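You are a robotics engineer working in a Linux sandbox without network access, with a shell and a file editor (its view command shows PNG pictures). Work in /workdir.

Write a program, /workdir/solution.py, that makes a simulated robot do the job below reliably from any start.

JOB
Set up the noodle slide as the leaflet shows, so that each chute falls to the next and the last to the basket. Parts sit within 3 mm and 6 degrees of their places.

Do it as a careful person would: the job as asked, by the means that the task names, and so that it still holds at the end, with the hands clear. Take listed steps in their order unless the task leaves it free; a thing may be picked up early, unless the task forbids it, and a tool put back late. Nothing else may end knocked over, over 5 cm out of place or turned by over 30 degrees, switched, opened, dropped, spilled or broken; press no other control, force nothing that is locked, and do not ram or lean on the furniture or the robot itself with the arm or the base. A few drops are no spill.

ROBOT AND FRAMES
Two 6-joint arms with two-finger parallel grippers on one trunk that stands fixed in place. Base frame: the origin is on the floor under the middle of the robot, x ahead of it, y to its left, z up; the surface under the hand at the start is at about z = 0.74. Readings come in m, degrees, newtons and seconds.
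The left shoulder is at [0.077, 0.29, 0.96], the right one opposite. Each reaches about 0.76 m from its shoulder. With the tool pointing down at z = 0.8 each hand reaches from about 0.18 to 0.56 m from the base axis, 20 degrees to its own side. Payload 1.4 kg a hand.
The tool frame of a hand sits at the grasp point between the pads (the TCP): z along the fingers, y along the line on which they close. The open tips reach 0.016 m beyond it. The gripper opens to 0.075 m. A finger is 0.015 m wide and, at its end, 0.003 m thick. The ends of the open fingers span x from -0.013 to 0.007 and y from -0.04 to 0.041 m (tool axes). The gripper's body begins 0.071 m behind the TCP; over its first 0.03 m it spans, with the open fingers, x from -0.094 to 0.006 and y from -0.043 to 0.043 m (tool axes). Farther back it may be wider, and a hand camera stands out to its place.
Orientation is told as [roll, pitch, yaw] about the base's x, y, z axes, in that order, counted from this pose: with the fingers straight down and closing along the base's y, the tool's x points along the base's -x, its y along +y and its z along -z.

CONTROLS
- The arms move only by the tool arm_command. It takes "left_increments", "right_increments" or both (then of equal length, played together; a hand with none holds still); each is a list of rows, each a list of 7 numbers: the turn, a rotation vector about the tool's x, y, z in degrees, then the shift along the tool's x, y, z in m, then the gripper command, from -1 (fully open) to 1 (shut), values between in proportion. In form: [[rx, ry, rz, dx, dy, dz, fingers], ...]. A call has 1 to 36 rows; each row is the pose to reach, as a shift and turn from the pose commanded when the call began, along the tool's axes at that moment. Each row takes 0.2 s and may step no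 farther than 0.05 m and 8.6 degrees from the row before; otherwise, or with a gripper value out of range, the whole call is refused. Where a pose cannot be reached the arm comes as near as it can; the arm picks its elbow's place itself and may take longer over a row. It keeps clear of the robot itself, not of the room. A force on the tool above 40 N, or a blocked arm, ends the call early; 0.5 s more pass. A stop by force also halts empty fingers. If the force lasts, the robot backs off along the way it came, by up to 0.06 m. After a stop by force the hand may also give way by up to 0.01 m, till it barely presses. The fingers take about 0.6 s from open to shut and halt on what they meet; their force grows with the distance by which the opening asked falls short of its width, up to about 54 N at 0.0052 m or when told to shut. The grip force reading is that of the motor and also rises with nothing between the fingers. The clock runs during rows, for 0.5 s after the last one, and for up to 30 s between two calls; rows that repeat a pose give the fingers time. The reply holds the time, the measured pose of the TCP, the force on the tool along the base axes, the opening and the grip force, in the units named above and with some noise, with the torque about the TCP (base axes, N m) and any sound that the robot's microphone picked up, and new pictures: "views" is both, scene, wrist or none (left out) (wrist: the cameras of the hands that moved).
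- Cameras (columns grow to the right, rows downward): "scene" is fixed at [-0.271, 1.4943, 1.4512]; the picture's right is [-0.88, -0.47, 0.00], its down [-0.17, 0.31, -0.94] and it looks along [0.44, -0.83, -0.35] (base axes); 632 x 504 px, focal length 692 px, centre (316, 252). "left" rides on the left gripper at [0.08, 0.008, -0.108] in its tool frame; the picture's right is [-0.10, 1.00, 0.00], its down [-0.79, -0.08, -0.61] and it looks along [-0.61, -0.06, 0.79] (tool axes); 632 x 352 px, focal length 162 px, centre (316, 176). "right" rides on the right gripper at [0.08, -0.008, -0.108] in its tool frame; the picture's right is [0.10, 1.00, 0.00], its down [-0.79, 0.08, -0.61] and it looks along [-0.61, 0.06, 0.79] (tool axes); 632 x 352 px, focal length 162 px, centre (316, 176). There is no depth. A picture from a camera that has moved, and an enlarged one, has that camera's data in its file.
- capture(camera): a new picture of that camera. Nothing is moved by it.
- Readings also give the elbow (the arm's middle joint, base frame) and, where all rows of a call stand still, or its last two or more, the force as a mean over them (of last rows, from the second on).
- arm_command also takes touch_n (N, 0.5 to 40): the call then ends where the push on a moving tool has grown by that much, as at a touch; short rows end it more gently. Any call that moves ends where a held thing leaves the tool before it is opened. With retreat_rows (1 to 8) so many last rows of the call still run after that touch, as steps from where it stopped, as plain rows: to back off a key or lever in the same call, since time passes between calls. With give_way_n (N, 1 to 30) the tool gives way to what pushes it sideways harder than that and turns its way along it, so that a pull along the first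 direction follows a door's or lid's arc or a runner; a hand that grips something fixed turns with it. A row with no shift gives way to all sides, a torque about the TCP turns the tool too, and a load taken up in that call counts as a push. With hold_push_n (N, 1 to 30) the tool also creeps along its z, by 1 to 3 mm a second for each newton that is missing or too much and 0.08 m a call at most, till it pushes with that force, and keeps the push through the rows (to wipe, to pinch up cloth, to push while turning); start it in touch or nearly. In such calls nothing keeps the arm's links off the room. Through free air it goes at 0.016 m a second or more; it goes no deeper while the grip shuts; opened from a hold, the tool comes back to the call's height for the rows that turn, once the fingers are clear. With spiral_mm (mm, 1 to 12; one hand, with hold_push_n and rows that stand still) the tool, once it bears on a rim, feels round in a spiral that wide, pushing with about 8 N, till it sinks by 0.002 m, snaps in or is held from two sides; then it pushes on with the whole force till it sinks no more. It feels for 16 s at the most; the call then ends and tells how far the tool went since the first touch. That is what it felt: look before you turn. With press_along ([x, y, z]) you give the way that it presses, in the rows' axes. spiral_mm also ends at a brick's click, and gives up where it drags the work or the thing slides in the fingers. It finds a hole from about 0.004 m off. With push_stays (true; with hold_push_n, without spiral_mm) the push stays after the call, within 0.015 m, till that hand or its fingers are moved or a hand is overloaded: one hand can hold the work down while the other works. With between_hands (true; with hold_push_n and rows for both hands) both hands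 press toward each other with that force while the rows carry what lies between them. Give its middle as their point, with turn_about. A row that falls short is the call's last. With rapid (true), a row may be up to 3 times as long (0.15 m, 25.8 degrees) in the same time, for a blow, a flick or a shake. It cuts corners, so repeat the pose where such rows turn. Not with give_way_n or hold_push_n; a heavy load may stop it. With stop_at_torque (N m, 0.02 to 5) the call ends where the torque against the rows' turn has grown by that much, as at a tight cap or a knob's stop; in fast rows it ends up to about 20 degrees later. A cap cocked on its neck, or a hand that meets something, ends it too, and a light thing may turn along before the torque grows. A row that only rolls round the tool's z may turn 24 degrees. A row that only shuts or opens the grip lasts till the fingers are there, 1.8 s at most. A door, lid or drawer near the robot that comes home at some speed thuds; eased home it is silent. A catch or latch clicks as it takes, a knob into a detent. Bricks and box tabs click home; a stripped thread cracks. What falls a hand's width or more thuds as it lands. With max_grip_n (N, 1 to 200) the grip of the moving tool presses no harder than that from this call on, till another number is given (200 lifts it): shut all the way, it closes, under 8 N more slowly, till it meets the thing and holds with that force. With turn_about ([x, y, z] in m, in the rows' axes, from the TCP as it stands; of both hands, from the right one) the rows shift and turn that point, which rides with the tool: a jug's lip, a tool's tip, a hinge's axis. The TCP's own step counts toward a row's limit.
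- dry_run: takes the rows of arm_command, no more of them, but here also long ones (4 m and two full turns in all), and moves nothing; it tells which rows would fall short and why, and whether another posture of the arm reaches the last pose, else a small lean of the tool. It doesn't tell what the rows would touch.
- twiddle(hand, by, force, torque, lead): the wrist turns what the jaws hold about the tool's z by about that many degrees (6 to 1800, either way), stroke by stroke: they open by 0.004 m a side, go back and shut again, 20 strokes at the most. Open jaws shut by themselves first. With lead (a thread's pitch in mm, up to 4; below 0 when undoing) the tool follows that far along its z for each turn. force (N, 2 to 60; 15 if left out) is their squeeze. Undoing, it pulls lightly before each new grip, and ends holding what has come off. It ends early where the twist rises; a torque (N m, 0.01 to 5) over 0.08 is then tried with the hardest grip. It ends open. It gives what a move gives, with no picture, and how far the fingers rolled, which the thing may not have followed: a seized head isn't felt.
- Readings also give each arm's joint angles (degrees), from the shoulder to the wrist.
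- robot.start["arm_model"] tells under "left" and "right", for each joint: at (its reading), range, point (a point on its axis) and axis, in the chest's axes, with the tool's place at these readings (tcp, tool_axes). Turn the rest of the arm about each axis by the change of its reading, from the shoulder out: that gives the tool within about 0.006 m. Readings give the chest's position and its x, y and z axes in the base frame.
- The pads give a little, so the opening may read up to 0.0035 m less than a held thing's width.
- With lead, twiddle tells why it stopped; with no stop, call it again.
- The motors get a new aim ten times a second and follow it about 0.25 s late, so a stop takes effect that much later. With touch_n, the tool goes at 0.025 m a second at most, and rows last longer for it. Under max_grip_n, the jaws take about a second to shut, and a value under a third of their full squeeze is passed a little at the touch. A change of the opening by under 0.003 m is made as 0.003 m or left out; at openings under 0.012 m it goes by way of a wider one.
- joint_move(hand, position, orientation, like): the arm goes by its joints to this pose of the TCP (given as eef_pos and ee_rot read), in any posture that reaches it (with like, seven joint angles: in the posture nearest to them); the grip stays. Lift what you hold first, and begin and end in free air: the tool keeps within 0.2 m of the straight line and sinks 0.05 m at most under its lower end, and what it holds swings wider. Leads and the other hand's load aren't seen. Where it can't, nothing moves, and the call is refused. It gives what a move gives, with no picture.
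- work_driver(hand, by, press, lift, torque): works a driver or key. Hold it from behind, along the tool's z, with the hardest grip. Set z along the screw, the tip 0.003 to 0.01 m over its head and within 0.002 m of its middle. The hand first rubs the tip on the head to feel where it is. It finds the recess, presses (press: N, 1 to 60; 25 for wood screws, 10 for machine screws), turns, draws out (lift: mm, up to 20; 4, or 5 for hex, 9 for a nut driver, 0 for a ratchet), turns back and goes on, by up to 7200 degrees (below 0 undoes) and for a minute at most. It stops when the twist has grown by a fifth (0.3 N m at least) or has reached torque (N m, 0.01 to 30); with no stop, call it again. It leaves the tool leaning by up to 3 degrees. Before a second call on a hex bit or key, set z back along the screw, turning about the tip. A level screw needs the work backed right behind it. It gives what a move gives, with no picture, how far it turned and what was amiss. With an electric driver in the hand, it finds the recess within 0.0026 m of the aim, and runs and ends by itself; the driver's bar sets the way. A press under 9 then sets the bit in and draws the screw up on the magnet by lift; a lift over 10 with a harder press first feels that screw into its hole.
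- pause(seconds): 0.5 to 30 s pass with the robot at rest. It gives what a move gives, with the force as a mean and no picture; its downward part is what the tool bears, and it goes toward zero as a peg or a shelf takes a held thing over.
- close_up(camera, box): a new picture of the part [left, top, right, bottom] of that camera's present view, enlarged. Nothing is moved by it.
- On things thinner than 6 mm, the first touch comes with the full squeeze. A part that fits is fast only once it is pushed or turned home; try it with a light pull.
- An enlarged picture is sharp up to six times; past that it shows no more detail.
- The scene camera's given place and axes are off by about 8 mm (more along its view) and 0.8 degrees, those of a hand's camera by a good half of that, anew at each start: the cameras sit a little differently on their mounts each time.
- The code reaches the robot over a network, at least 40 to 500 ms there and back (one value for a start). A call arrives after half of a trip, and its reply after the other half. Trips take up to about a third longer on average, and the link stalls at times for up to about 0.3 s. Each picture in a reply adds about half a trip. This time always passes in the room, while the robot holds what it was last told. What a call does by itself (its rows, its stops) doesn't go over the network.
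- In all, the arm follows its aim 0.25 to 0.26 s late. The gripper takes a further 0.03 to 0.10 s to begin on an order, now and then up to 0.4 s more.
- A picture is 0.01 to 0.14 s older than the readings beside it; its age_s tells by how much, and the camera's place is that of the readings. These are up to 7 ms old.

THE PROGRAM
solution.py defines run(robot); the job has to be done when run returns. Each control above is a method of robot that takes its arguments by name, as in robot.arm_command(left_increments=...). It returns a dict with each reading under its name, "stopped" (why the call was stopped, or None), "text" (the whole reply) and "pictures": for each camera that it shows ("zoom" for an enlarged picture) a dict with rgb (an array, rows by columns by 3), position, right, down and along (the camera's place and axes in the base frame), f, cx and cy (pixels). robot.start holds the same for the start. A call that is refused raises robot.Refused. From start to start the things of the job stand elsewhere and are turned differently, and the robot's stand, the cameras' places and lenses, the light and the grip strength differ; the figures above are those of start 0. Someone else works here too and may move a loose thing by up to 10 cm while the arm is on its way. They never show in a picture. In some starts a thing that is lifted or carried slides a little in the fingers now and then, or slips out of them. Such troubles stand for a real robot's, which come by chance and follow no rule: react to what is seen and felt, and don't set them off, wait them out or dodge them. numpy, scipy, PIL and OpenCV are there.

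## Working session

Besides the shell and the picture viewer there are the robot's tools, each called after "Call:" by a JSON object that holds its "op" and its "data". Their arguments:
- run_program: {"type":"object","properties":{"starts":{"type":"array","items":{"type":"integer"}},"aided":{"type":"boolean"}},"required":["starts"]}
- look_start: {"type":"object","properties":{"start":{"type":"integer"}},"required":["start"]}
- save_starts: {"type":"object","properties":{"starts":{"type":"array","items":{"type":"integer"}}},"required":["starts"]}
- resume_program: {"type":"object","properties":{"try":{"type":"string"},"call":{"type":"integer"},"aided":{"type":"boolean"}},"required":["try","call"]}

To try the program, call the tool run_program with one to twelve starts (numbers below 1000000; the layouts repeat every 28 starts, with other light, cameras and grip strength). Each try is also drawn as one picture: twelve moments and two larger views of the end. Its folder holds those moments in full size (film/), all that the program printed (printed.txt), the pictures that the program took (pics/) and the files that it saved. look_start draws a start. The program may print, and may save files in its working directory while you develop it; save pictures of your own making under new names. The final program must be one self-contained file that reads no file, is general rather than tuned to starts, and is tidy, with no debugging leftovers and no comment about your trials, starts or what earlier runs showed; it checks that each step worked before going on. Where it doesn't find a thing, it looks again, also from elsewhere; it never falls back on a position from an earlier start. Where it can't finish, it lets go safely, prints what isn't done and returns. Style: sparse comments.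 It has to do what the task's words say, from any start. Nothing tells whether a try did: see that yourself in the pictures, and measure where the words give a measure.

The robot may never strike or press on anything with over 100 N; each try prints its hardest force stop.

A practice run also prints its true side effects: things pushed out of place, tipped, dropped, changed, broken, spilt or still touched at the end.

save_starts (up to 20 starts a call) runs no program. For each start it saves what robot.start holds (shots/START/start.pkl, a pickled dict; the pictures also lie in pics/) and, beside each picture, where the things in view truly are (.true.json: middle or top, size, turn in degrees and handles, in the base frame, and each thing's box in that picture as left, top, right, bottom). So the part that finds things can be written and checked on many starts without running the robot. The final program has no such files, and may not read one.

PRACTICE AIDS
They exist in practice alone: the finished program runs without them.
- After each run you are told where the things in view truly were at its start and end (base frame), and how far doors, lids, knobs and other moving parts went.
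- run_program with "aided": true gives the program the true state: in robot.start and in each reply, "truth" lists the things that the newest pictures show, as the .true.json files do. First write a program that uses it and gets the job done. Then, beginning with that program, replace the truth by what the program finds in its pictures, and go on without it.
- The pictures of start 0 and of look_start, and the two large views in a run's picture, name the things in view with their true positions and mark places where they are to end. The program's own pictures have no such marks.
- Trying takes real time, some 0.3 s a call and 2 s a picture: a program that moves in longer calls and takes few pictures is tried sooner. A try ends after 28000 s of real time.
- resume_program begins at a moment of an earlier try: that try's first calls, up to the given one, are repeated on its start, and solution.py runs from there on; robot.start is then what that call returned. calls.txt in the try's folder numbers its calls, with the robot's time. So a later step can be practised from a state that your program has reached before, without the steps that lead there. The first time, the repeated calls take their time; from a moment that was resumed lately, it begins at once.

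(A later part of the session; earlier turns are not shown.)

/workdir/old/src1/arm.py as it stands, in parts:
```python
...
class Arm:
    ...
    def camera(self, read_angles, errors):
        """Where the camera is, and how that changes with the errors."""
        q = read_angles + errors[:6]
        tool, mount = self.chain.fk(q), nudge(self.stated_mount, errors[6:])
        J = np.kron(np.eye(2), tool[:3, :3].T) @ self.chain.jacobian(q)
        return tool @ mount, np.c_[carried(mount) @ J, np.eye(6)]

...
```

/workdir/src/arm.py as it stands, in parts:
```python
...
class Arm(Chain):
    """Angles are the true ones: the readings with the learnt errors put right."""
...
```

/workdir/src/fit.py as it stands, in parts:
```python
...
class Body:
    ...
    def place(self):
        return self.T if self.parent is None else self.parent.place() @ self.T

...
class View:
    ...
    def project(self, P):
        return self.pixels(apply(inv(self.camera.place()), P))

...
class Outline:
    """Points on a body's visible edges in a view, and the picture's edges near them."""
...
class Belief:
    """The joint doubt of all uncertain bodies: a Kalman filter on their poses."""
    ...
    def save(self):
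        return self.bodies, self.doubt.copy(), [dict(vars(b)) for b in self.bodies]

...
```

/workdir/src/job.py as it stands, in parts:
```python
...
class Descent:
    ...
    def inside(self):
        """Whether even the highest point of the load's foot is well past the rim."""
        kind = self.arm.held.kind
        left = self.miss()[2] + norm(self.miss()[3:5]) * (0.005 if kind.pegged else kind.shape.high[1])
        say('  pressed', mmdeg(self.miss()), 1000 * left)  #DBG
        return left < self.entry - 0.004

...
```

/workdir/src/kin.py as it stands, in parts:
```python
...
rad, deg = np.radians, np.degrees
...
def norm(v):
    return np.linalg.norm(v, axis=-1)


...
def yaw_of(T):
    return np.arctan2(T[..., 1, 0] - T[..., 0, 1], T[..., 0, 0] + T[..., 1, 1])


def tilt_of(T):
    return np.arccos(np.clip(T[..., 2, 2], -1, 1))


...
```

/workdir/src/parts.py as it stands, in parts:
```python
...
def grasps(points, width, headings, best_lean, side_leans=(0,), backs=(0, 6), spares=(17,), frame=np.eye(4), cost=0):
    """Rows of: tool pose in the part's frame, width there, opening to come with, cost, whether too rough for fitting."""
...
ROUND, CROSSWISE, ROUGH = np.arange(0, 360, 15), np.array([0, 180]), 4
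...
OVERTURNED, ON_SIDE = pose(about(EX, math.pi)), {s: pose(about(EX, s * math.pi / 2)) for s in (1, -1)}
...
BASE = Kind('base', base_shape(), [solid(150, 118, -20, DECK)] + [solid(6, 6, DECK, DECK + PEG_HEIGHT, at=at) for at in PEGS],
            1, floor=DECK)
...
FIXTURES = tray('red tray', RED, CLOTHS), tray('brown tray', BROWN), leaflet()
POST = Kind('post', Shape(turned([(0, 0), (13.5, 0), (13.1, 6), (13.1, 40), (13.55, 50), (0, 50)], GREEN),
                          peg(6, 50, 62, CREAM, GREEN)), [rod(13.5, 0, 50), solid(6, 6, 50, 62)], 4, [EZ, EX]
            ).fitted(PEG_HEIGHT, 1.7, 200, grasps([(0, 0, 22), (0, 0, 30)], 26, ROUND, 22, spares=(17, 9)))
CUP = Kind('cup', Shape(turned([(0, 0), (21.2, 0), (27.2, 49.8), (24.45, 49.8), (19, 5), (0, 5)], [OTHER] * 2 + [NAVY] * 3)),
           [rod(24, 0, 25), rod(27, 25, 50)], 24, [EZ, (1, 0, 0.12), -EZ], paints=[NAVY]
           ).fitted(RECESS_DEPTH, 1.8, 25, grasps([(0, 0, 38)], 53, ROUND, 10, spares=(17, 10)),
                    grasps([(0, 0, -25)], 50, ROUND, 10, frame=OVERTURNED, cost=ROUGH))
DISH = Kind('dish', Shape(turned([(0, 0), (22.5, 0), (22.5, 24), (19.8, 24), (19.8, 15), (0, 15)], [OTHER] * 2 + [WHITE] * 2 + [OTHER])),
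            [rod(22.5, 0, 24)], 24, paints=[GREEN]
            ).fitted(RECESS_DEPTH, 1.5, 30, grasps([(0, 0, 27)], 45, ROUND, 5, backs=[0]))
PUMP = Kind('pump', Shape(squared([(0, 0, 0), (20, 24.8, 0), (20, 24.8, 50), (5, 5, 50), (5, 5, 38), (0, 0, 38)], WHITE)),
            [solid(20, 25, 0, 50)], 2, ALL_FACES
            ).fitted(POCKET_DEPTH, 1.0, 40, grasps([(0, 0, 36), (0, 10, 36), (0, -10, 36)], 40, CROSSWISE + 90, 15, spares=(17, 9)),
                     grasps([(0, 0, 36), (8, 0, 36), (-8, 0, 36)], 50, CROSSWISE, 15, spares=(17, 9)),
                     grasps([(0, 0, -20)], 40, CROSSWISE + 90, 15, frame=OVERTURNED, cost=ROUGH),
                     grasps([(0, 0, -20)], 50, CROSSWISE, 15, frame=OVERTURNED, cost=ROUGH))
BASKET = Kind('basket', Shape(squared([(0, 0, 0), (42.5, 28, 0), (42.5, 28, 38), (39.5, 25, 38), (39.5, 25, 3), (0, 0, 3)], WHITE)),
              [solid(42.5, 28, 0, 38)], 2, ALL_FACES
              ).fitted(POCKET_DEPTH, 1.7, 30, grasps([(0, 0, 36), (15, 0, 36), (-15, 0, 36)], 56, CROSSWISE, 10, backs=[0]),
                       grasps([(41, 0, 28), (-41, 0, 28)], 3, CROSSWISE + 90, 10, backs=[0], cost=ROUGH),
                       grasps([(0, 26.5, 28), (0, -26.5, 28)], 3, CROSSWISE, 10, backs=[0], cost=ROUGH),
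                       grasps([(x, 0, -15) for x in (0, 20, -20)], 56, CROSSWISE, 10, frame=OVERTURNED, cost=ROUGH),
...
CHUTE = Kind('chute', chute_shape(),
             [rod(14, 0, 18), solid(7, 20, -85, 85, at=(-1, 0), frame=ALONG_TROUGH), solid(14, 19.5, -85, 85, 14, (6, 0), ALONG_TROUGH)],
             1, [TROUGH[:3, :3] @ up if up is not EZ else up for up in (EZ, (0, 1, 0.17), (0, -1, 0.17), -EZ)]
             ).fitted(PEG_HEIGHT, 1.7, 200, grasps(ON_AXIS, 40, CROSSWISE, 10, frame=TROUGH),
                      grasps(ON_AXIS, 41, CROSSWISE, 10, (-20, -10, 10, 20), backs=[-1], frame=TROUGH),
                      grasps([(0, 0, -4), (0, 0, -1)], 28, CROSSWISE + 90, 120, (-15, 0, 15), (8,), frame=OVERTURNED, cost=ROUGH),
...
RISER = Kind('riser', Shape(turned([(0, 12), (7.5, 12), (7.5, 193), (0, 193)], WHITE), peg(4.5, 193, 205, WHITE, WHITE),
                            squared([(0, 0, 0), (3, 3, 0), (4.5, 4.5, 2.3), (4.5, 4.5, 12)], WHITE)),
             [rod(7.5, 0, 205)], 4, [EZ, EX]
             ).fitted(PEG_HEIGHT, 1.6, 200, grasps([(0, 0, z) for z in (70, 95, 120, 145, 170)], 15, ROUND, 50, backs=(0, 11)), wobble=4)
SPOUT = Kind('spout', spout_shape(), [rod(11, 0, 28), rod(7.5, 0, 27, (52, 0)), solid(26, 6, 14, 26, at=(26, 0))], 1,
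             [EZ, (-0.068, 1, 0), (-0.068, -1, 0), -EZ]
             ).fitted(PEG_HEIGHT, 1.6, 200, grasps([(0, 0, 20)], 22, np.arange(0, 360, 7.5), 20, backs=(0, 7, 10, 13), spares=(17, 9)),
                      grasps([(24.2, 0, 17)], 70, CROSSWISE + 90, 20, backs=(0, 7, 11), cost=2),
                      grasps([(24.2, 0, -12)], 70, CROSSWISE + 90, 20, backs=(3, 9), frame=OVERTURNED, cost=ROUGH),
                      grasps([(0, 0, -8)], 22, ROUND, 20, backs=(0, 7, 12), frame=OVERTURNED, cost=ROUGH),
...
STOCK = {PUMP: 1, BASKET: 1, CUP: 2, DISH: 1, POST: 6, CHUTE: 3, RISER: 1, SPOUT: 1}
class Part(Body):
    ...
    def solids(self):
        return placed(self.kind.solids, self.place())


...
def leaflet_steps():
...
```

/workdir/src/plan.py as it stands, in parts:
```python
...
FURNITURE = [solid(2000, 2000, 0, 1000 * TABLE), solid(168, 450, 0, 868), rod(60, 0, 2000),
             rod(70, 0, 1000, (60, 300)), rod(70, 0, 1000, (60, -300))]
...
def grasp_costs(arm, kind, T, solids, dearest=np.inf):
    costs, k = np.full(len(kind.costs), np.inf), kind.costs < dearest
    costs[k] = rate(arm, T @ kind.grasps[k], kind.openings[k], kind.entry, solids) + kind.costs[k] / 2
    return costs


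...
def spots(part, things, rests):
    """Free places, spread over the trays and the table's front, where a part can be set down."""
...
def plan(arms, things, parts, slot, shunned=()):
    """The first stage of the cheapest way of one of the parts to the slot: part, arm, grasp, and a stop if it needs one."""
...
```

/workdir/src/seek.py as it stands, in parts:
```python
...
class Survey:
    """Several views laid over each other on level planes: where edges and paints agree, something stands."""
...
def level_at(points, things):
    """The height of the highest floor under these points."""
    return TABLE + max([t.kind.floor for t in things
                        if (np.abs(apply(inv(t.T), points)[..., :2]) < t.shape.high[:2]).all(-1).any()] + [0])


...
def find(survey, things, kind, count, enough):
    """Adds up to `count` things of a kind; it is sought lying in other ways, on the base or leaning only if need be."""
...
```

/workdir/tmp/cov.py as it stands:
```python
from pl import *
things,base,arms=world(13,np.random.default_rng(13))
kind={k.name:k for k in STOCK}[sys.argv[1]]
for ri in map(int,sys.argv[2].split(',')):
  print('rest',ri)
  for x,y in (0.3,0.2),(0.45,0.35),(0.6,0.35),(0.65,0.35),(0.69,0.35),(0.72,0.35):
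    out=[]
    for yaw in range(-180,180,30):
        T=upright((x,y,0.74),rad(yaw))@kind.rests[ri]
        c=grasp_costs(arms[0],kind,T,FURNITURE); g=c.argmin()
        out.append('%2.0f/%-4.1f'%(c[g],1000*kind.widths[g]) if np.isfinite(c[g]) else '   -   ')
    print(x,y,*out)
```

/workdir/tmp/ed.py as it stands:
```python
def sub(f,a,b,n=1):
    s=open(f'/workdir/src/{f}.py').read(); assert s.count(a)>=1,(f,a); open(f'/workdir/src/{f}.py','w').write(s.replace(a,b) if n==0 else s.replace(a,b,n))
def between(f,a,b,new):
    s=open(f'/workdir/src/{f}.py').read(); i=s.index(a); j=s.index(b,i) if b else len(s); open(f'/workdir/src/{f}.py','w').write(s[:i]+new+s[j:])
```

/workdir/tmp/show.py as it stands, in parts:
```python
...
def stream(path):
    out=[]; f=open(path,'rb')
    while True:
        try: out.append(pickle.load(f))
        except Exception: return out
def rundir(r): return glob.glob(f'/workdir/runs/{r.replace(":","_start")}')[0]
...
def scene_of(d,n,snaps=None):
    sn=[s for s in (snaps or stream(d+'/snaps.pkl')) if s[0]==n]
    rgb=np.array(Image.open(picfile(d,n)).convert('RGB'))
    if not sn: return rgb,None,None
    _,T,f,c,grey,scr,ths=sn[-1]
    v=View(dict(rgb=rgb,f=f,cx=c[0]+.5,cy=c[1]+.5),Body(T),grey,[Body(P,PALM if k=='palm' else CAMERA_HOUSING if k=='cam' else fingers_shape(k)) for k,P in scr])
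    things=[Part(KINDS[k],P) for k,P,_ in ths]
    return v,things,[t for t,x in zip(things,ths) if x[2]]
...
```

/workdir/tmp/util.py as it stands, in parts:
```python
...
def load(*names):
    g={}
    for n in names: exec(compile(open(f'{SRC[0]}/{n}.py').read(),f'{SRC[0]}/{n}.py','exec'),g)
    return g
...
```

```bash
cd /workdir; cat src/fit.py
```

```text
# ------------------------------------------------- fitting shapes to pictures

def spread(metres, degrees):
    """Covariance of a pose, along and about its own axes."""
    return np.diag(np.r_[np.broadcast_to(metres, 3), rad(np.broadcast_to(degrees, 3))] ** 2)


def carried(D):
    """Maps a small motion of a frame to that of a frame fixed to it at D."""
    R, (x, y, z), out = D[:3, :3].T, D[:3, 3], np.zeros((6, 6))
    out[:3, :3], out[:3, 3:], out[3:, 3:] = R, R @ np.array([[0, z, -y], [-z, 0, x], [y, -x, 0]]), R
    return out


def felt_at(D, doubt):
    return carried(D) @ doubt @ carried(D).T


def level_doubt(T, metres, degrees):
    """A doubt given along and about the room's axes, in those of the pose T."""
    return felt_at(pose(T[:3, :3]), spread(metres, degrees))


class Body:
    """A pose, maybe riding on another body."""

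    def __init__(self, T, shape=None, parent=None):
        self.T, self.shape, self.parent = T, shape, parent
        self.match, self.detail, self.seen = 0.0, 0.0, 0

    def place(self):
        return self.T if self.parent is None else self.parent.place() @ self.T

    def chain(self):
        return [self] + (self.parent.chain() if self.parent else [])

    def step(self, d):
        self.T = nudge(self.T, d)

    def lever(self, place):
        return carried(inv(self.place()) @ place)

    def corners(self, margin=0.0):
        return apply(self.place(), self.shape.middle + CORNERS * (self.shape.high - self.shape.middle + margin))


class View:
    """A picture taken by a camera, which is a body; `screen` holds what of the robot may be in the way."""

    def __init__(self, picture, camera, grey, screen=()):
        self.rgb, self.camera, self.grey, self.screen = picture['rgb'], camera, grey, list(screen)
        self.f, self.centre = picture['f'], np.array([picture['cx'], picture['cy']]) - 0.5
        self.size = np.array(self.rgb.shape[1::-1])
        self.n = picture.get('n')  #DBG
        self.smooth = cv2.GaussianBlur(self.rgb.astype(np.float32), (0, 0), 0.7)

    def pixels(self, X):
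        return self.centre + self.f * X[..., :2] / np.maximum(X[..., 2:], 1e-3)

    def project(self, P):
        return self.pixels(apply(inv(self.camera.place()), P))

    def rays(self, pixels):
        d = (np.asarray(pixels, float) - self.centre) / self.f
        return np.concatenate([d, np.ones(d.shape[:-1] + (1,))], -1)

    def on_level(self, pixels, z):
        T = self.camera.place()
        d = self.rays(pixels) @ T[:3, :3].T
        return T[:3, 3] + d * ((z - T[2, 3]) / np.minimum(d[..., 2:], -1e-6))

    def inside(self, pixels, border=0):
        return ((pixels >= border) & (pixels <= self.size - 1 - border)).all(-1)

    def box_round(self, points):
        """The smallest sharp part of the view that holds the points."""
        p = np.clip(self.project(points), 0, self.size)
        half = self.size / 2 * np.clip((np.ptp(p, axis=0) / self.size).max(), 1 / 6, 1)
        middle = np.clip((p.min(0) + p.max(0)) / 2, half, self.size - half)
        return [int(round(v)) for v in (*(middle - half), *(middle + half))]

    def trace(self, rays, bodies):
        """Depth and paint of what each ray meets first."""
        depth, paint = np.full(len(rays), np.inf), np.zeros(len(rays), int)
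        camera = self.camera.place()
        for body in list(bodies) + self.screen:
            D = inv(body.place()) @ camera
            local = rays @ D[:3, :3].T
            step = 1 / np.where(np.abs(local) < 1e-9, 1e-9, local)
            a, b = (body.shape.low - D[:3, 3]) * step, (body.shape.high - D[:3, 3]) * step
            near = np.flatnonzero(np.maximum(np.minimum(a, b).max(1), 0) <= np.maximum(a, b).min(1))
            for i in np.array_split(near, len(near) // 4000 + 1) if len(near) else ():
                d, tri = cast(D[:3, 3], local[i], body.shape.tris)
                wins = d < depth[i]
                depth[i[wins]], paint[i[wins]] = d[wins], body.shape.paint[tri[wins]]
        return depth, paint


class Outline:
    """Points on a body's visible edges in a view, and the picture's edges near them."""

    def __init__(self, view, body, bodies, spacing=4.0):
        self.view, self.body = view, body
        shape, D = body.shape, inv(view.camera.place()) @ body.place()
        facing = (shape.normals * (inv(D)[:3, 3] - shape.ends[:, :1])).sum(2) > 0
        rim = facing[:, 0] != facing[:, 1]
        edges = np.flatnonzero(rim | facing.all(1) & shape.crease)
        ends = apply(D, shape.ends[edges])
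        length = norm(ends[:, 1] - ends[:, 0]) * view.f / np.maximum(ends[..., 2].min(1), 0.08)
        count = np.ceil(length / spacing).astype(int)
        e = np.repeat(edges, count)
        s = (np.arange(len(e)) - np.repeat(np.cumsum(count) - count, count) + 0.5) / np.repeat(count, count)
        along = shape.ends[e, 1] - shape.ends[e, 0]
        P = shape.ends[e, 0] + s[:, None] * along
        X = apply(D, P)
        p = view.pixels(X)
        tangent = view.pixels(apply(D, P + 1e-4 * unit(along))) - p
        normal = unit(tangent)[:, ::-1] * [1, -1]
        face = np.where(facing[e, 0], 0, 1)
        into = view.pixels(apply(D, P + 1e-4 * shape.inward[e, face])) - p
        normal *= np.where((normal * into).sum(1) > 0, -1, 1)[:, None]
        cell = np.c_[np.floor(p / (0.7 * spacing)), np.round(1.3 * normal)]
        keep = np.flatnonzero((X[:, 2] > 0.03) & view.inside(p, 3))
        if len(keep):
            keep = keep[view.trace(view.rays(p[keep]), bodies)[0] > X[keep, 2] - 0.0008]
            keep = keep[np.unique(cell[keep], axis=0, return_index=True)[1]]
        faint = ~rim[e] & (shape.sides[e, 0] == shape.sides[e, 1])
        if len(keep):
            i, j = keep[spatial.cKDTree(p[keep]).query_pairs(4.5, output_type='ndarray')].T
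            gap = np.abs(((p[i] - p[j]) * normal[i]).sum(1))
            crowded = (np.abs((normal[i] * normal[j]).sum(1)) > 0.9) & (gap > 0.6) & (gap < 3.2)
            keep = keep[~(faint[keep] & np.isin(keep, np.r_[i[crowded], j[crowded]]))]
        self.P, self.p, self.normal, self.rim = P[keep], p[keep], normal[keep], rim[e[keep]]
        self.sheen = int(0.002 * view.f / max(D[2, 3], 0.1))  # so far in, a glossy flank mirrors its surroundings
        beside = np.concatenate([self.p - 2 * self.normal, self.p + 2 * self.normal])
        self.inner, self.outer = view.trace(view.rays(beside), bodies if len(keep) else [])[1].reshape(2, -1)

    def __len__(self):
        return len(self.P)

    def search(self, reach):
        """The likeliest edges on each normal: where they lie, and how well they suit."""
        t = np.arange(-reach - 3 - self.sheen, reach + 4, dtype=np.float32)
        line = self.p[:, None] + t[:, None] * self.normal[:, None]
        side = self.normal[:, None, ::-1] * [1, -1]
        colour = sum(cv2.remap(self.view.smooth, (line + k * side).astype(np.float32), None, cv2.INTER_LINEAR,
                               borderMode=cv2.BORDER_REPLICATE) for k in (-1.5, 0, 1.5)) / 3
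        painted = self.paint_suits(colour)
        t, line, colour = t[self.sheen:], line[:, self.sheen:], colour[:, self.sheen:]
        slope = norm(colour[:, 3:-1] - colour[:, 1:-3]) / 2
        before, at, after = slope[:, :-2], slope[:, 1:-1], slope[:, 2:]
        contrast = at / (2.5 + 0.03 * colour[:, 3:-3].mean(2))
        suits = np.where((at > before) & (at >= after), contrast ** 3 / (1 + contrast ** 3), 0)
        suits *= painted * self.view.inside(line[:, 3:-3], 2)
        where = t[3:-3] + 0.5 * (before - after) / np.minimum(before - 2 * at + after, -1e-6)
        best = np.argsort(-suits, axis=1)[:, :max(5, reach // 4)]
        self.where, self.suits = np.take_along_axis(where, best, 1), np.take_along_axis(suits, best, 1)

    def paint_suits(self, colour):
        like, rows = likeness(colour, self.view.grey), np.arange(len(colour))
        inner, outer, k = self.inner[:, None], self.outer[:, None], self.sheen
        own, shade = like[rows, :, self.inner], 0.6 * ramp(colour.max(2), 75, 45)
        within = np.where(inner == OTHER, 0.5, np.maximum(own[:, k + 1:-5], 0.6 * own[:, 1:-5 - k] * self.rim[:, None]))
        foreign = 1 - own[:, k + 5:-1] * np.where(np.isin(inner, (WHITE, CREAM, BLACK)), 0.5, 1)
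        beyond = np.where(outer == OTHER, foreign, like[rows, k + 5:-1, self.outer])
        return (0.05 + 0.95 * np.maximum(within, shade[:, k + 1:-5])) * (0.25 + 0.75 * np.maximum(beyond, shade[:, k + 5:-1]))

    def linearise(self):
        """How far each point has moved along its normal, and the derivative by the body's pose."""
        D = inv(self.view.camera.place()) @ self.body.place()
        X = apply(D, self.P)
        z = np.maximum(X[:, 2:], 1e-2)
        g = np.c_[self.normal, -(self.normal * X[:, :2] / z).sum(1)] * self.view.f / z @ D[:3, :3]
        return ((self.view.pixels(X) - self.p) * self.normal).sum(1), np.c_[g, np.cross(self.P, g)]

    def pull(self, now, width):
        """Weight of each point, and the way to the edge that it most likely belongs to."""
        gap = self.where - now[..., None]
        w = self.suits * np.exp(-0.5 * (gap / np.reshape(width, (-1, 1))) ** 2)
        total = w.sum(-1)
        return total / (total + 0.15), (w * gap).sum(-1) / (total + 1e-9)

    def trust(self, width):
        """Neighbouring points err together, so each counts for less than one."""
        return 1 / ((0.5 + 0.3 * width) ** 2 * max(4.0, len(self) / 40))


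def outlines_of(views, bodies, sought, reach):
    outlines = [o for o in (Outline(v, b, bodies) for v in views for b in sought) if len(o)]
    for outline in outlines:
        outline.search(reach)
    return outlines


def grade(sought, outlines):
    for body in sought:
        own = [o for o in outlines if o.body is body]
        weight = np.concatenate([o.pull(o.linearise()[0], 1.0)[0] for o in own] + [[0]])
        rim = np.concatenate([o.rim for o in own] + [[True]])
        body.seen, body.match, body.detail = rim.sum(), np.mean(weight[rim] > 0.5), weight.mean()


def motion(body, place, free):
    """How a frame at `place` that is fixed to the body moves with each of the free bodies."""
    out = np.zeros((6, 6 * len(free)))
    for link in body.chain() if body else ():
        if link in free:
            k = 6 * free.index(link)
            out[:, k:k + 6] = link.lever(place)
    return out


def fit(views, bodies, sought, free, doubt, reaches, rounds=5):
    """Moves the free bodies till the sought ones suit the views. Gives the step and the new doubt."""
    stiffness, taken = inv(doubt), np.zeros(len(doubt))
    for stage, reach in enumerate(reaches):
        outlines = outlines_of(views, bodies, sought, reach)
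        levers = [motion(o.body, o.body.place(), free) - motion(o.view.camera, o.body.place(), free) for o in outlines]
        limits = [1.5 + 2 * np.sqrt(np.abs((J @ (M @ inv(stiffness) @ M.T) * J).sum(1)))
                  for M, (_, J) in zip(levers, map(Outline.linearise, outlines))]
        last = reaches[stage + 1] / 3 if stage + 1 < len(reaches) else 0.8
        for widest in np.geomspace(reach / 2, last, rounds):
            H, b = stiffness.copy(), -stiffness @ taken
            for outline, M, limit in zip(outlines, levers, limits):
                now, J = outline.linearise()
                width = np.minimum(limit, widest)
                weight, gap = outline.pull(now, width)
                weight *= outline.trust(width)
                H += M.T @ (J.T @ (J * weight[:, None])) @ M
                b += M.T @ (J.T @ (weight * gap))
            doubt = inv(H)
            step = doubt @ b
            taken += step
            for body, d in zip(free, step.reshape(-1, 6)):
                body.step(d)
    grade(sought, outlines)
    return taken, (doubt + doubt.T) / 2


def cast_about(views, bodies, body, doubt, reach, starts=40):
    """Moves one body to the best of the poses that are reached from many starts within its doubt."""
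    outlines = outlines_of(views, bodies, [body], reach)
    slopes, stiffness = [o.linearise()[1] for o in outlines], inv(doubt)
    x = np.random.default_rng(0).multivariate_normal(np.zeros(6), doubt, starts)
    x[0] = 0
    for width in np.geomspace(reach / 5, 1.5, 10):
        H, b = np.tile(stiffness, (starts, 1, 1)), -x @ stiffness
        worth = (x * b).sum(1) / 2
        for outline, J in zip(outlines, slopes):
            weight, gap = outline.pull(x @ J.T, width)
            worth += weight.sum(1) / 2
            weight *= outline.trust(width)
            H += (J.T * weight[:, None]) @ J
            b += (weight * gap) @ J
        x = x + np.linalg.solve(H, b[..., None])[..., 0]
    body.step(x[worth.argmax()])


class Belief:
    """The joint doubt of all uncertain bodies: a Kalman filter on their poses."""

    def __init__(self):
        self.bodies, self.doubt = [], np.zeros((0, 0))

    def rows(self, bodies):
        return np.array([6 * self.bodies.index(b) + k for b in bodies for k in range(6)], int)

    def add(self, body, doubt):
        self.drop(body)
        self.bodies = self.bodies + [body]
        self.doubt = np.pad(self.doubt, (0, 6))
        self.loosen(body, doubt)
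        return body

    def drop(self, *bodies):
        others = [b for b in self.bodies if b not in bodies]
        self.bodies, self.doubt = others, self.doubt[np.ix_(*[self.rows(others)] * 2)]

    def loosen(self, body, doubt, keep=1.0):
        rows = self.rows([body])
        self.doubt[rows] *= keep
        self.doubt[:, rows] *= keep
        self.doubt[np.ix_(rows, rows)] += doubt

    def lever(self, body, frame):
        return motion(body, body.place(), self.bodies) - motion(frame, body.place(), self.bodies)

    def doubt_of(self, body, frame=None):
        M = self.lever(body, frame)
        return M @ self.doubt @ M.T

    def hang(self, body, parent):
        """Gives a body another parent, leaving it where it is."""
        F = np.eye(len(self.doubt))
        F[self.rows([body])] = self.lever(body, parent)
        self.doubt = F @ self.doubt @ F.T
        body.T, body.parent = inv(parent.place()) @ body.place() if parent else body.place(), parent
        self.loosen(body, spread(2e-5, 0.002))

    def freeze(self, body):
        """A copy that stays behind, yet still profits from what is learnt later."""
        copy = self.add(Body(np.eye(4), parent=body), np.zeros((6, 6)))
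        self.hang(copy, None)
        return copy

    def save(self):
        return self.bodies, self.doubt.copy(), [dict(vars(b)) for b in self.bodies]

    def restore(self, saved):
        self.bodies, self.doubt = saved[0], saved[1].copy()
        for body, state in zip(self.bodies, saved[2]):
            vars(body).update(state)

    def fit(self, views, bodies, sought, reaches):
        links = [link for body in [v.camera for v in views] + list(sought) for link in body.chain()]
        free = [b for b in self.bodies if b in links]
        rows = self.rows(free)
        before = self.doubt[np.ix_(rows, rows)]
        taken, after = fit(views, bodies, sought, free, before, reaches)
        gain = np.linalg.solve(before, self.doubt[rows]).T
        for body, d in zip(self.bodies, (gain @ taken).reshape(-1, 6)):
            if body not in free:
                body.step(d)
        self.doubt = self.doubt - gain @ (before - after) @ gain.T
        self.doubt = (self.doubt + self.doubt.T) / 2
```

```bash
cd /workdir; N=6 W=200 ./lg 031:37 0 60 "calibrated|scene|base"; N=14 W=170 ./lg 031:37 60 860 "inspect.*\([4-6].. [3-5].. "; cd tmp; python3 show.py 031:37 549 815 847 >/dev/null 2>&1
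```

```text
3 base [np.float64(0.59), np.float64(0.44), np.float64(0.95), np.float64(0.47), np.float64(0.0), np.float64(0.0), np.float64(0.0), np.float64(0.0)]
13 calibrated left 0.96 0.79 [-0.47 -0.23 0.86 2.81 -2.49 -0.61] (500 77 740 y-91 t0)
26 calibrated right 1.0 0.83 [-1.45 1.08 -0.11 2.88 -3.23 0.57] (501 79 740 y-91 t0)
30 scene 0.95 531 (502 79 740 y-91 t0)
134 inspect 0.99 277 [2.6 -0.1 1.8 -0. -0.3 0.1] (518 530 749 y90 t1) ERR(-6 5 3 y1 t1/0)
271 inspect 0.96 163 [-3.3 0.9 1.4 -0.4 0.1 5.9] (430 528 748 y1 t1) ERR(-7 2 3 y2 t1/0)
461 inspect 0.91 434 [-2.5 -1.6 0.6 -1.1 0.1 0.3] (502 361 746 y-90 t1) ERR(-6 2 2 y0 t1/0)
547 inspect 0.91 430 [0.8 -1.8 -0.5 -0.2 0. -0.2] (427 357 746 y-90 t1) ERR(-4 -1 1 y0 t1/0)
549 inspect 0.19 425 [-4.8 2.8 3. -12.1 34.2 -174.] (598 374 748 y-75 t23) ERR(5 3 1 y-177 t23/0)
581 inspect 0.9 431 [0.8 -1.7 -0.6 -0.1 0.1 -0.2] (427 357 747 y-90 t1) ERR(-4 -1 1 y0 t1/0)
815 inspect 0.28 344 [-7.7 -8.5 1.6 30.6 1.5 -5.] (610 373 746 y98 t31) ERR(19 -1 -2 y-5 t31/0)
847 inspect 0.95 424 [-2.1 -11.3 8. -0. -0. -0.1] (612 379 753 y103 t0) ERR(10 2 8 y0 t0/0)
```

View /workdir/tmp/a.png

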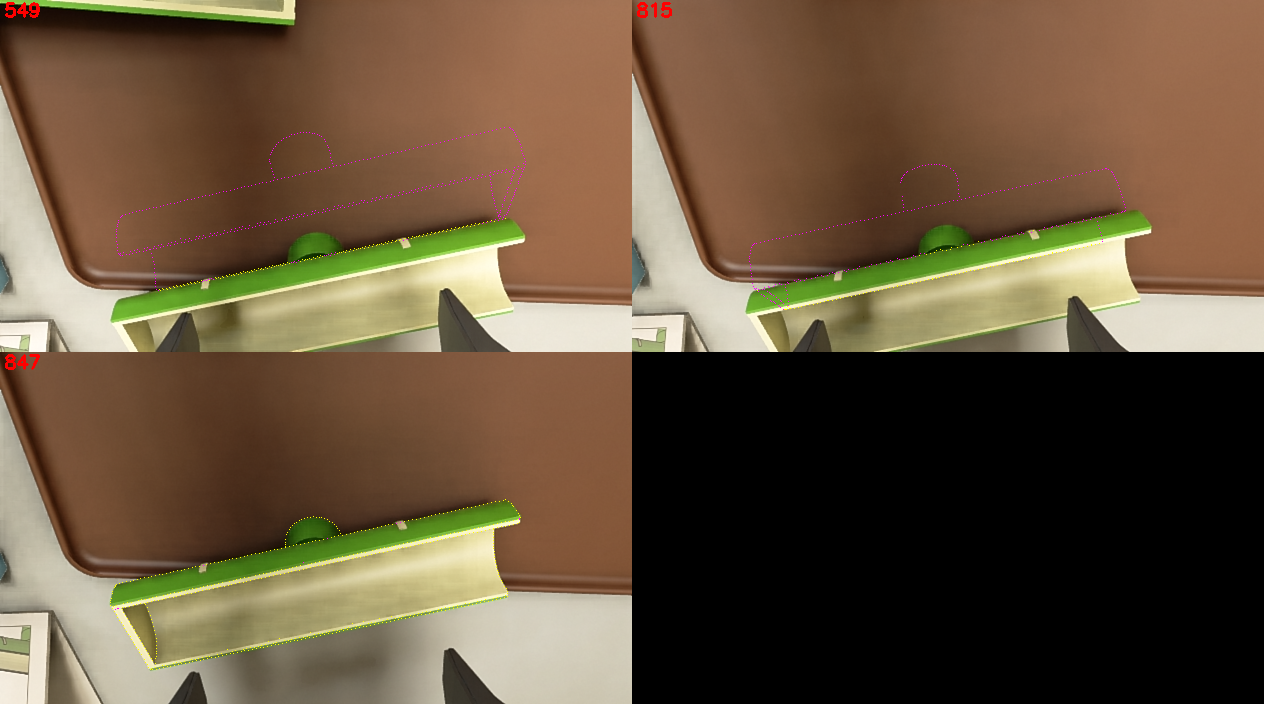

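```bash
cd /workdir; ls runs/031_start33/pics | sed -n '40,62p' | tr '\n' ' '; cat tmp/replay.py; cat tmp/show.py | head -30; N=30 W=120 ./lg 031:33 69 99 "go right"
```

```text
046_zoom.png 048_zoom.json 048_zoom.png 051_zoom.json 051_zoom.png 053_zoom.json 053_zoom.png 057_zoom.json 057_zoom.png 060_zoom.json 060_zoom.png 062_zoom.json 062_zoom.png 065_zoom.json 065_zoom.png 067_zoom.json 067_zoom.png 070_zoom.json 070_zoom.png 072_zoom.json 072_zoom.png 075_zoom.json 075_zoom.png # replay.py run [own] : runs solution.py (or the run's own) on the recorded replies
from show import *
class Done(BaseException): pass
class Fake:
    class Refused(Exception): pass
    def __init__(s,d,until=1e9):
        s.d,s.calls,s.n,s.until=d,stream(d+'/calls.pkl'),0,until; s.start=s.fill(0)
    def fill(s,n):
        r=s.calls[n][2]
        for k,p in r['pictures'].items(): p['rgb']=np.array(Image.open(picfile(s.d,n,k)).convert('RGB')); p['n']=n
        return r
    def __getattr__(s,name):
        def call(**kw):
            s.n+=1
            if s.n>=len(s.calls) or s.n>s.until: raise Done('end')
            if s.calls[s.n][0]!=name: raise Done('diverged at %d'%s.n)
            r=s.fill(s.n); D=s.G['DEV']; D['calls']=s.n; D['truth']=r.get('truth') or D['truth']; return r
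        return call
def replay(r,own=False,until=1e9):
    d=rundir(r); g={'__name__':'sol'}; exec(compile(open(d+'/solution.py' if own else '/workdir/solution.py').read(),'solution.py','exec'),g)
    g['DEV'].update(replay=True,logname='/workdir/tmp/replay.log'); f=Fake(d,until); f.G=g; job=g['Job'](f)
    try: job.work()
    except Done as e: print(e)
    return job,g
if __name__=='__main__': replay(sys.argv[1],len(sys.argv)>2)
# show.py run n n n ... : overlays of the fitted outlines (yellow = matched)
from util import *
import os
G=load('kin','shape','colour','fit','parts'); globals().update(G)
KINDS={k.name:k for k in (*STOCK,*FIXTURES,BASE)}
def stream(path):
    out=[]; f=open(path,'rb')
    while True:
        try: out.append(pickle.load(f))
        except Exception: return out
def rundir(r): return glob.glob(f'/workdir/runs/{r.replace(":","_start")}')[0]
_F={}
def picfile(d,n,k='zoom'):
    if n==0: return f'{d}/pics/000_{k}.png'
    if d not in _F:
        ns=[i for i,c in enumerate(stream(d+'/calls.pkl')) if i and c[2]['pictures']]
        fs=sorted({int(os.path.basename(f).split('_')[0]) for f in glob.glob(d+'/pics/*.png')}-{0})
        _F[d]=dict(zip(ns,fs))
    return f'{d}/pics/{_F[d][n]:03d}_{k}.png'
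def scene_of(d,n,snaps=None):
    sn=[s for s in (snaps or stream(d+'/snaps.pkl')) if s[0]==n]
    rgb=np.array(Image.open(picfile(d,n)).convert('RGB'))
    if not sn: return rgb,None,None
    _,T,f,c,grey,scr,ths=sn[-1]
    v=View(dict(rgb=rgb,f=f,cx=c[0]+.5,cy=c[1]+.5),Body(T),grey,[Body(P,PALM if k=='palm' else CAMERA_HOUSING if k=='cam' else fingers_shape(k)) for k,P in scr])
    things=[Part(KINDS[k],P) for k,P,_ in ths]
    return v,things,[t for t,x in zip(things,ths) if x[2]]
if __name__=='__main__':
    d=rundir(sys.argv[1]); snaps=stream(d+'/snaps.pkl'); ims=[]
    picfile(d,min(s[0] for s in snaps if s[0]))
70 go right 2 0.02 (350 -435 1173 y-25 t105)
85 go right 1 0.02 (328 -74 1010 y-0 t165)
87 go right 1 0.02 (473 -174 1010 y0 t165)
89 go right 1 0.02 (333 -263 1010 y0 t165)
91 go right 1 0.02 (487 -354 1010 y-0 t165)
93 go right 1 0.02 (346 -446 1010 y-0 t165)
95 go right 1 0.02 (459 -514 1010 y0 t162)
97 go right 1 0.02 (350 -435 1173 y-25 t105)
```

```bash
cd /workdir/tmp; sed -n 30,60p show.py; grep -n "^def " util.py; cat > sv.py <<'E'
# sv.py RUN:START N kinds : re-runs the survey that ended at call N
import show
from show import *
G2=load('kin','shape','colour','fit','parts','arm','seek','plan'); globals().update(G2); show.__dict__.update(G2); show.KINDS={k.name:k for k in (*STOCK,*FIXTURES,BASE)}
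def where(T): return '(%.0f %.0f %.0f y%.0f t%.0f)'%(*(1000*T[:3,3]),deg(yaw_of(T)),deg(tilt_of(T)))
G2['say']=print; G2['where']=where
def get(r,N):
    d=rundir(r); snaps=stream(d+'/snaps.pkl'); ns=sorted({s[0] for s in snaps if s[0] and N-27<=s[0]<=N}); views=[]
    for n in ns:
        v,things,_=scene_of(d,n,snaps); v.n=n; views.append(v)
    return views,[t for t in things if t.kind is BASE or t.kind in STOCK and level_at(t.T[:3,3],[things[0]])>0.75]
if __name__=='__main__':
    import time
    views,things=get(sys.argv[1],int(sys.argv[2])); S=Survey(views,(0.2,-0.75),(0.85,0.8))
    for kind in FIXTURES+(CHUTE,POST,CUP,BASKET,PUMP,SPOUT,DISH,RISER):
        t0=time.time(); find(S,things,kind,STOCK.get(kind,1)-sum(t.kind is kind for t in things),0.6); 
        if time.time()-t0>8: print('   %.0fs'%(time.time()-t0))
    if len(sys.argv)>3:
        p=np.array([float(x) for x in sys.argv[3].split(',')])/1000; ims=[]
        for v in sorted(views,key=lambda v:norm(v.camera.place()[:3,3]-p)):
            c=v.project(p)
            if v.inside(c,30) and len(ims)<4:
                im=v.rgb.copy(); k=3; a=np.clip(c-(80,60),0,v.size-(160,120)).astype(int); im=cv2.resize(im[a[1]:a[1]+120,a[0]:a[0]+160],None,fx=2,fy=2,interpolation=cv2.INTER_CUBIC)
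                for t in things:
                    if t.kind in STOCK:
                        for q in Outline(v,t,things,2).p: cv2.circle(im,tuple(((q-a+.5)*2).astype(int)),0,(255,0,255))
                ims.append(im)
        Image.fromarray(np.hstack(ims)).save('a.png')
E
python3 sv.py 031:33 99 585,-129,772 | cut -c1-200
```

```text
    picfile(d,min(s[0] for s in snaps if s[0]))
    for n in map(int,sys.argv[2:]):
        n=max(k for k in _F[d] if k<=n)
        v,things,sought=scene_of(d,n,snaps)
        im=v if things is None else overlay(G,v,things,sought)
        if im.shape[0]>352 and len(sys.argv)>4: im=cv2.resize(im,None,fx=352/504,fy=352/504,interpolation=cv2.INTER_AREA)
        cv2.putText(im,str(n),(4,16),0,0.6,(255,0,0),2); ims.append(im)
    mont(ims,2,'/workdir/tmp/a.png')
6:def loadpic(path):
10:def mont(ims,n,out):
16:def load(*names):
20:def campose(p):
22:def overlay(G,view,bodies,sought=None,scale=1,crop=None):
find red tray 0.77(518 -297 740 y2 t0)* 0.50(517 -272 740 y2 t1) 0.50(519 -322 740 y2 t0)
find brown tray 0.74(498 382 739 y2 t1)*
find leaflet 0.96(694 10 744 y14 t2)* 0.75(709 -51 744 y14 t2) 0.73(705 -32 744 y14 t1)
find chute 0.87(500 318 746 y-88 t0)* 0.87(425 316 746 y-88 t1)* 0.85(577 393 745 y93 t0)* 0.55(503 347 745 y-89 t4)
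find post 0.92(438 -230 746 y90 t0)* 0.89(527 -177 745 y6 t0)* 0.85(436 -170 746 y2 t1)* 0.80(440 -290 746 y-1 t0)* 0.79(493 -234 746 y12 t0)* 0.77(504 -288 746 y46 t1)* 0.55(597 388 755 y94 t91)
   10s
find cup 0.81(448 -360 746 y13 t1)* 0.77(513 -420 744 y20 t0)*
find basket 0.97(510 486 746 y92 t0)*
find pump 0.58(438 -543 797 y111 t151) 0.50(369 -598 759 y-81 t91) 0.47(435 -581 767 y156 t92)
find spout 0.86(581 -295 745 y92 t1)* 0.43(581 -295 745 y-58 t1)
find dish 0.86(425 485 745 y-7 t1)*
find riser 0.84(595 -360 746 y2 t0)*
```

View /workdir/tmp/a.png

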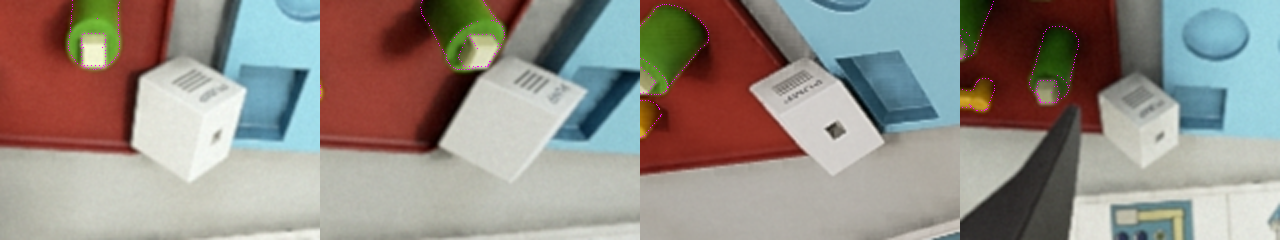

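```bash
cd /workdir/tmp; grep -n "def distance" -A14 ../src/shape.py; grep -n "def hand_axes" -A6 ../src/kin.py; cat > t1.py <<'E'
from sv import *
class R: pass
r=R(); r.start=pickle.load(open('/workdir/shots/3/start.pkl','rb')); B=Belief(); arms=[Arm(r,sd,B) for sd in ('left','right')]
views,things=get(sys.argv[1],int(sys.argv[2])); S=Survey(views,(0.2,-0.75),(0.85,0.8))
for kind in FIXTURES+(CHUTE,POST,SPOUT,RISER): find(S,things,kind,STOCK.get(kind,1)-sum(t.kind is kind for t in things),0.6)
pickle.dump([(t.kind.name,t.T) for t in things],open('w_%s.pkl'%sys.argv[1],'wb'))
part=[t for t in things if t.kind is POST and tilt_of(t.T)>1][0]; base=things[0]
print(part.T.round(2))
for t in [None]+things:
    if t is not part:
        c=grasp_costs(arms[1],POST,part.T,FURNITURE+(t.solids() if t else [])); 
        if t is None or np.isfinite(c).sum()<n0: print(t and t.kind.name,np.isfinite(c).sum(),c.min())
        if t is None: n0=np.isfinite(c).sum()
E
python3 t1.py 031:31 865 | grep -v "^find"; python3 t1.py 031:29 861 | cut -c1-150| grep -v "^find [^p]"
```

```text
108:def distance(points, block):
109-    frame, half, corner = block
110-    q = np.abs((points - frame[:3, 3]) @ frame[:3, :3]) - half
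111-    x, y, z = q[..., 0] + corner, q[..., 1] + corner, q[..., 2]
112-    flat = np.hypot(np.maximum(x, 0), np.maximum(y, 0)) + np.minimum(np.maximum(x, y), 0) - corner
113-    return np.hypot(np.maximum(flat, 0), np.maximum(z, 0)) + np.minimum(np.maximum(flat, z), 0)
114-
115-
116-def clearance(centres, radii, solids, most=0.03):
117-    """The least gap between each row of balls and the solids."""
118-    least, middle = np.full(len(centres), most), centres.mean(1)
119-    size = (norm(centres - middle[:, None]) + radii).max(1)
120-    for block in solids:
121-        near = np.flatnonzero((distance(middle, block) - size < least) & (least > -0.005))
122-        least[near] = np.minimum(least[near], (distance(centres[near], block) - radii).min(1))
101:def hand_axes(heading, lean, side_lean=0.0):
102-    """Fingers down, leant forward by `lean`, forward being `heading`."""
103-    return about(EZ, heading) @ about(EX, side_lean) @ about(-EY, lean) @ TOOL_DOWN
104-
105-
106-def grid(*axes):
107-    return np.stack(np.meshgrid(*axes, indexing='ij'), -1).reshape(-1, len(axes))
[[ 0.01 -0.87  0.5   0.5 ]
 [ 0.   -0.5  -0.87 -0.42]
 [ 1.    0.   -0.    0.76]
 [ 0.    0.    0.    1.  ]]
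None 78 1.65078759136644
red tray 20 2.24156889022712
riser 42 1.65078759136644
find post 0.91(698 320 753 y-102 t90)* 0.89(702 343 753 y79 t90) 0.86(691 -292 754 y169 t91)
[[ 0.    0.98  0.2   0.7 ]
 [ 0.   -0.2   0.98  0.32]
 [ 1.   -0.   -0.    0.75]
 [ 0.    0.    0.    1.  ]]
None 0 inf
```

```bash
cd /workdir/tmp; cat > t2.py <<'E'
from sv import *
class R: pass
r=R(); r.start=pickle.load(open('/workdir/shots/3/start.pkl','rb')); B=Belief(); arms=[Arm(r,sd,B) for sd in ('left','right')]
things=[Part(show.KINDS[k],T) for k,T in pickle.load(open('w_%s.pkl'%sys.argv[1],'rb'))]
for t in things: print(t.kind.name,where(t.T),end='; ')
part=[t for t in things if t.kind is POST and tilt_of(t.T)>1][0]; base=things[0]; slot=base.T@leaflet_steps()[12].home
sol=FURNITURE+[b for t in things if t is not part for b in t.solids()]
def leans(c): return sorted(set(deg(np.arccos(-0.99999*POST.grasps[np.isfinite(c)][:,2,2])).round()))
print(); print('pick',leans(grasp_costs(arms[1],POST,part.T,sol)))
for a in arms: print('slot',leans(grasp_costs(a,POST,slot,sol)))
for rs in POST.rests:
    sp=spots(part,things,[rs]); print(len(sp),[where(T) for T in sp[:6]])
print(plan(arms,things,[part],slot))
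E
python3 t2.py 031:31 | cut -c1-700; N=3 W=220 ../lg 031:29 850 870 "find (chute|post)"
```

```text
base (507 -14 740 y-86 t0); pump (602 -127 746 y-85 t0); basket (446 -111 747 y-86 t0); cup (517 -56 754 y-88 t1); cup (523 -125 754 y-84 t1); dish (514 14 755 y-85 t1); post (435 16 763 y-85 t1); post (525 83 762 y-85 t0); post (592 -7 762 y-84 t0); chute (436 16 813 y-85 t1); post (525 83 812 y-85 t1); post (593 -7 812 y-86 t1); chute (526 82 862 y-176 t2); red tray (515 -352 740 y1 t1); brown tray (525 326 740 y3 t0); leaflet (702 -10 741 y-4 t1); chute (604 265 745 y-87 t2); post (505 -420 760 y120 t90); spout (580 -320 746 y-88 t1); riser (591 -416 746 y-3 t0); 
pick [np.float64(90.0), np.float64(97.0)]
slot [np.float64(45.0), np.float64(53.0), np.float64(60.0), np.float64(68.0), np.float64(83.0)]
slot [np.float64(38.0), np.float64(45.0), np.float64(53.0), np.float64(60.0), np.float64(68.0), np.float64(75.0), np.float64(83.0)]
16 ['(290 -340 740 y0 t0)', '(290 -220 740 y0 t0)', '(290 -100 740 y0 t0)', '(290 20 740 y0 t0)', '(290 140 740 y0 t0)', '(290 260 740 y0 t0)']
64 ['(341 -340 754 y0 t90)', '(341 -220 754 y0 t90)', '(341 180 754 y0 t90)', '(341 300 754 y0 t90)', '(341 -100 754 y0 t90)', '(341 20 754 y0 t90)']
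(np.float64(13.688305987820252), (<Part object at 0x7f22a6ee28e0>, <Arm object at 0x7f22a73dbed0>, np.int64(5177), array([[ 0.    , -1.    , -0.    ,  0.45  ],
       [ 0.    ,  0.    , -1.    , -0.229 ],
       [ 1.    ,  0.    ,  0.    ,  0.7585],
       [ 0.    ,  0.    ,  0.    ,  1.    ]])))
861 find chute 0.85(642 309 758 y-98 t86)* 0.84(644 315 758 y73 t86) 0.62(682 307 791 y-28 t177)
861 find post 0.93(699 322 753 y-101 t90) 0.93(691 273 753 y-98 t90) 0.90(691 -292 754 y168 t92)*
```

```bash
cd /workdir/tmp; cat > e1.py <<'E'
from ed import *
sub('parts',"""grasps([(0, 0, 22), (0, 0, 30)], 26, ROUND, 22, spares=(17, 9)))""",
"""grasps([(0, 0, 22), (0, 0, 30)], 26, ROUND, 22, spares=(17, 9)),
                     grasps([(0, 0, 25)], 26, ROUND, 60, backs=[11], spares=(17, 9), cost=ROUGH),
                     grasps([(0, 0, -25)], 26, ROUND, 60, backs=[11], frame=OVERTURNED, cost=ROUGH),
                     *[grasps([(0, 31 * s, 0)], 62, CROSSWISE, 0, (-8, 0, 8), (6, 10), frame=ON_SIDE[s], cost=ROUGH) for s in ON_SIDE])""")
E
python3 e1.py; sed -i 's/for x,y in .*:/for x,y in (0.45,0.35),(0.6,0.35),(0.65,0.35),(0.69,0.35),(0.72,0.35):/; s/range(-180,180,30)/range(-180,180,45)/' cov.py; for k in post:1 riser:1 cup:1 pump:1,2 chute:1,3; do echo $k; python3 cov.py ${k%:*} ${k#*:}; done
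```

```text
post:1
rest 1
0.45 0.35  2/26.0  2/26.0  1/26.0  2/26.0  2/26.0  2/26.0  1/26.0  2/26.0
0.6 0.35  3/26.0  3/62.0  3/26.0  2/26.0  2/26.0  2/26.0  3/26.0  3/62.0
0.65 0.35  3/26.0  3/62.0  3/62.0  2/26.0  2/26.0  2/26.0  3/62.0  3/62.0
0.69 0.35  5/26.0  3/62.0  3/62.0  3/62.0  2/26.0  2/26.0  3/62.0  3/62.0
0.72 0.35  5/26.0  8/26.0  3/62.0  3/62.0  2/26.0  7/26.0  3/62.0  3/62.0
riser:1
rest 1
0.45 0.35  1/15.0  1/15.0  1/15.0  3/15.0  6/15.0  6/15.0  1/15.0  1/15.0
0.6 0.35  2/15.0  2/15.0    -     6/15.0  6/15.0  6/15.0    -     2/15.0
0.65 0.35    -       -       -       -     7/15.0 13/15.0    -       -   
0.69 0.35    -       -       -       -       -       -       -       -   
0.72 0.35    -       -       -       -       -       -       -       -   
cup:1
rest 1
0.45 0.35  2/53.0  1/53.0  1/53.0  0/53.0  1/53.0  0/53.0  0/53.0  1/53.0
0.6 0.35  3/53.0  3/53.0  2/53.0  0/53.0  0/53.0  0/53.0  1/53.0  3/53.0
0.65 0.35  3/50.0  3/50.0  7/53.0  0/53.0  0/53.0  0/53.0  9/53.0  3/50.0
0.69 0.35  3/50.0  3/50.0    -     1/53.0  0/53.0  0/53.0    -     3/50.0
0.72 0.35  3/50.0  3/50.0    -     1/53.0  0/53.0  1/53.0    -     3/50.0
pump:1,2
rest 1
0.45 0.35  2/50.0  2/50.0  1/50.0  1/50.0  1/50.0  1/50.0  1/50.0  2/50.0
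0.6 0.35  3/50.0  3/50.0    -     1/50.0  1/50.0  1/50.0    -     3/50.0
0.65 0.35  3/50.0  3/50.0    -     1/50.0  1/50.0  1/50.0    -     3/50.0
0.69 0.35  3/50.0  3/50.0    -     2/50.0  1/50.0  1/50.0    -     4/50.0
0.72 0.35  3/50.0  9/50.0    -       -     1/50.0  4/50.0    -       -   
rest 2
0.45 0.35  1/40.0  1/40.0  1/40.0  1/40.0  0/40.0  1/40.0  2/40.0  1/40.0
0.6 0.35    -     1/40.0  1/40.0  1/40.0    -     3/40.0  3/40.0  3/40.0
0.65 0.35    -     1/40.0  1/40.0  1/40.0    -     3/40.0  3/40.0  3/40.0
0.69 0.35    -     1/40.0  1/40.0  1/40.0    -     4/40.0  3/40.0  3/40.0
0.72 0.35    -    10/40.0  1/40.0  1/40.0    -       -     3/40.0 10/40.0
chute:1,3
rest 1
0.45 0.35  2/28.0  2/28.0  2/28.0  2/28.0  2/28.0  3/44.5  3/44.5  3/44.5
0.6 0.35  3/44.5  3/3.5   3/3.5   3/3.5   3/44.5  3/44.5  3/44.5  3/44.5
0.65 0.35  3/44.5  3/3.5   3/3.5   3/3.5   3/44.5  3/44.5  3/44.5  3/44.5
0.69 0.35  3/44.5  3/3.5   3/3.5   3/3.5   3/44.5  3/44.5 11/28.0  3/44.5
0.72 0.35  3/44.5  3/3.5   3/3.5   3/3.5   3/44.5  3/44.5 11/28.0  4/44.5
rest 3
0.45 0.35  4/28.0  3/28.0  4/28.0  3/28.0  4/28.0  3/28.0  4/28.0  3/28.0
0.6 0.35  5/28.0  3/28.0  3/28.0  3/28.0  7/28.0  3/28.0  3/28.0  3/28.0
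0.65 0.35    -     3/28.0  3/28.0  3/28.0    -     3/28.0  3/28.0  3/28.0
0.69 0.35    -     4/28.0  3/28.0  3/28.0    -     3/28.0  3/28.0  3/28.0
0.72 0.35    -     4/28.0  3/28.0  3/28.0    -     4/28.0  3/28.0  4/28.0
```

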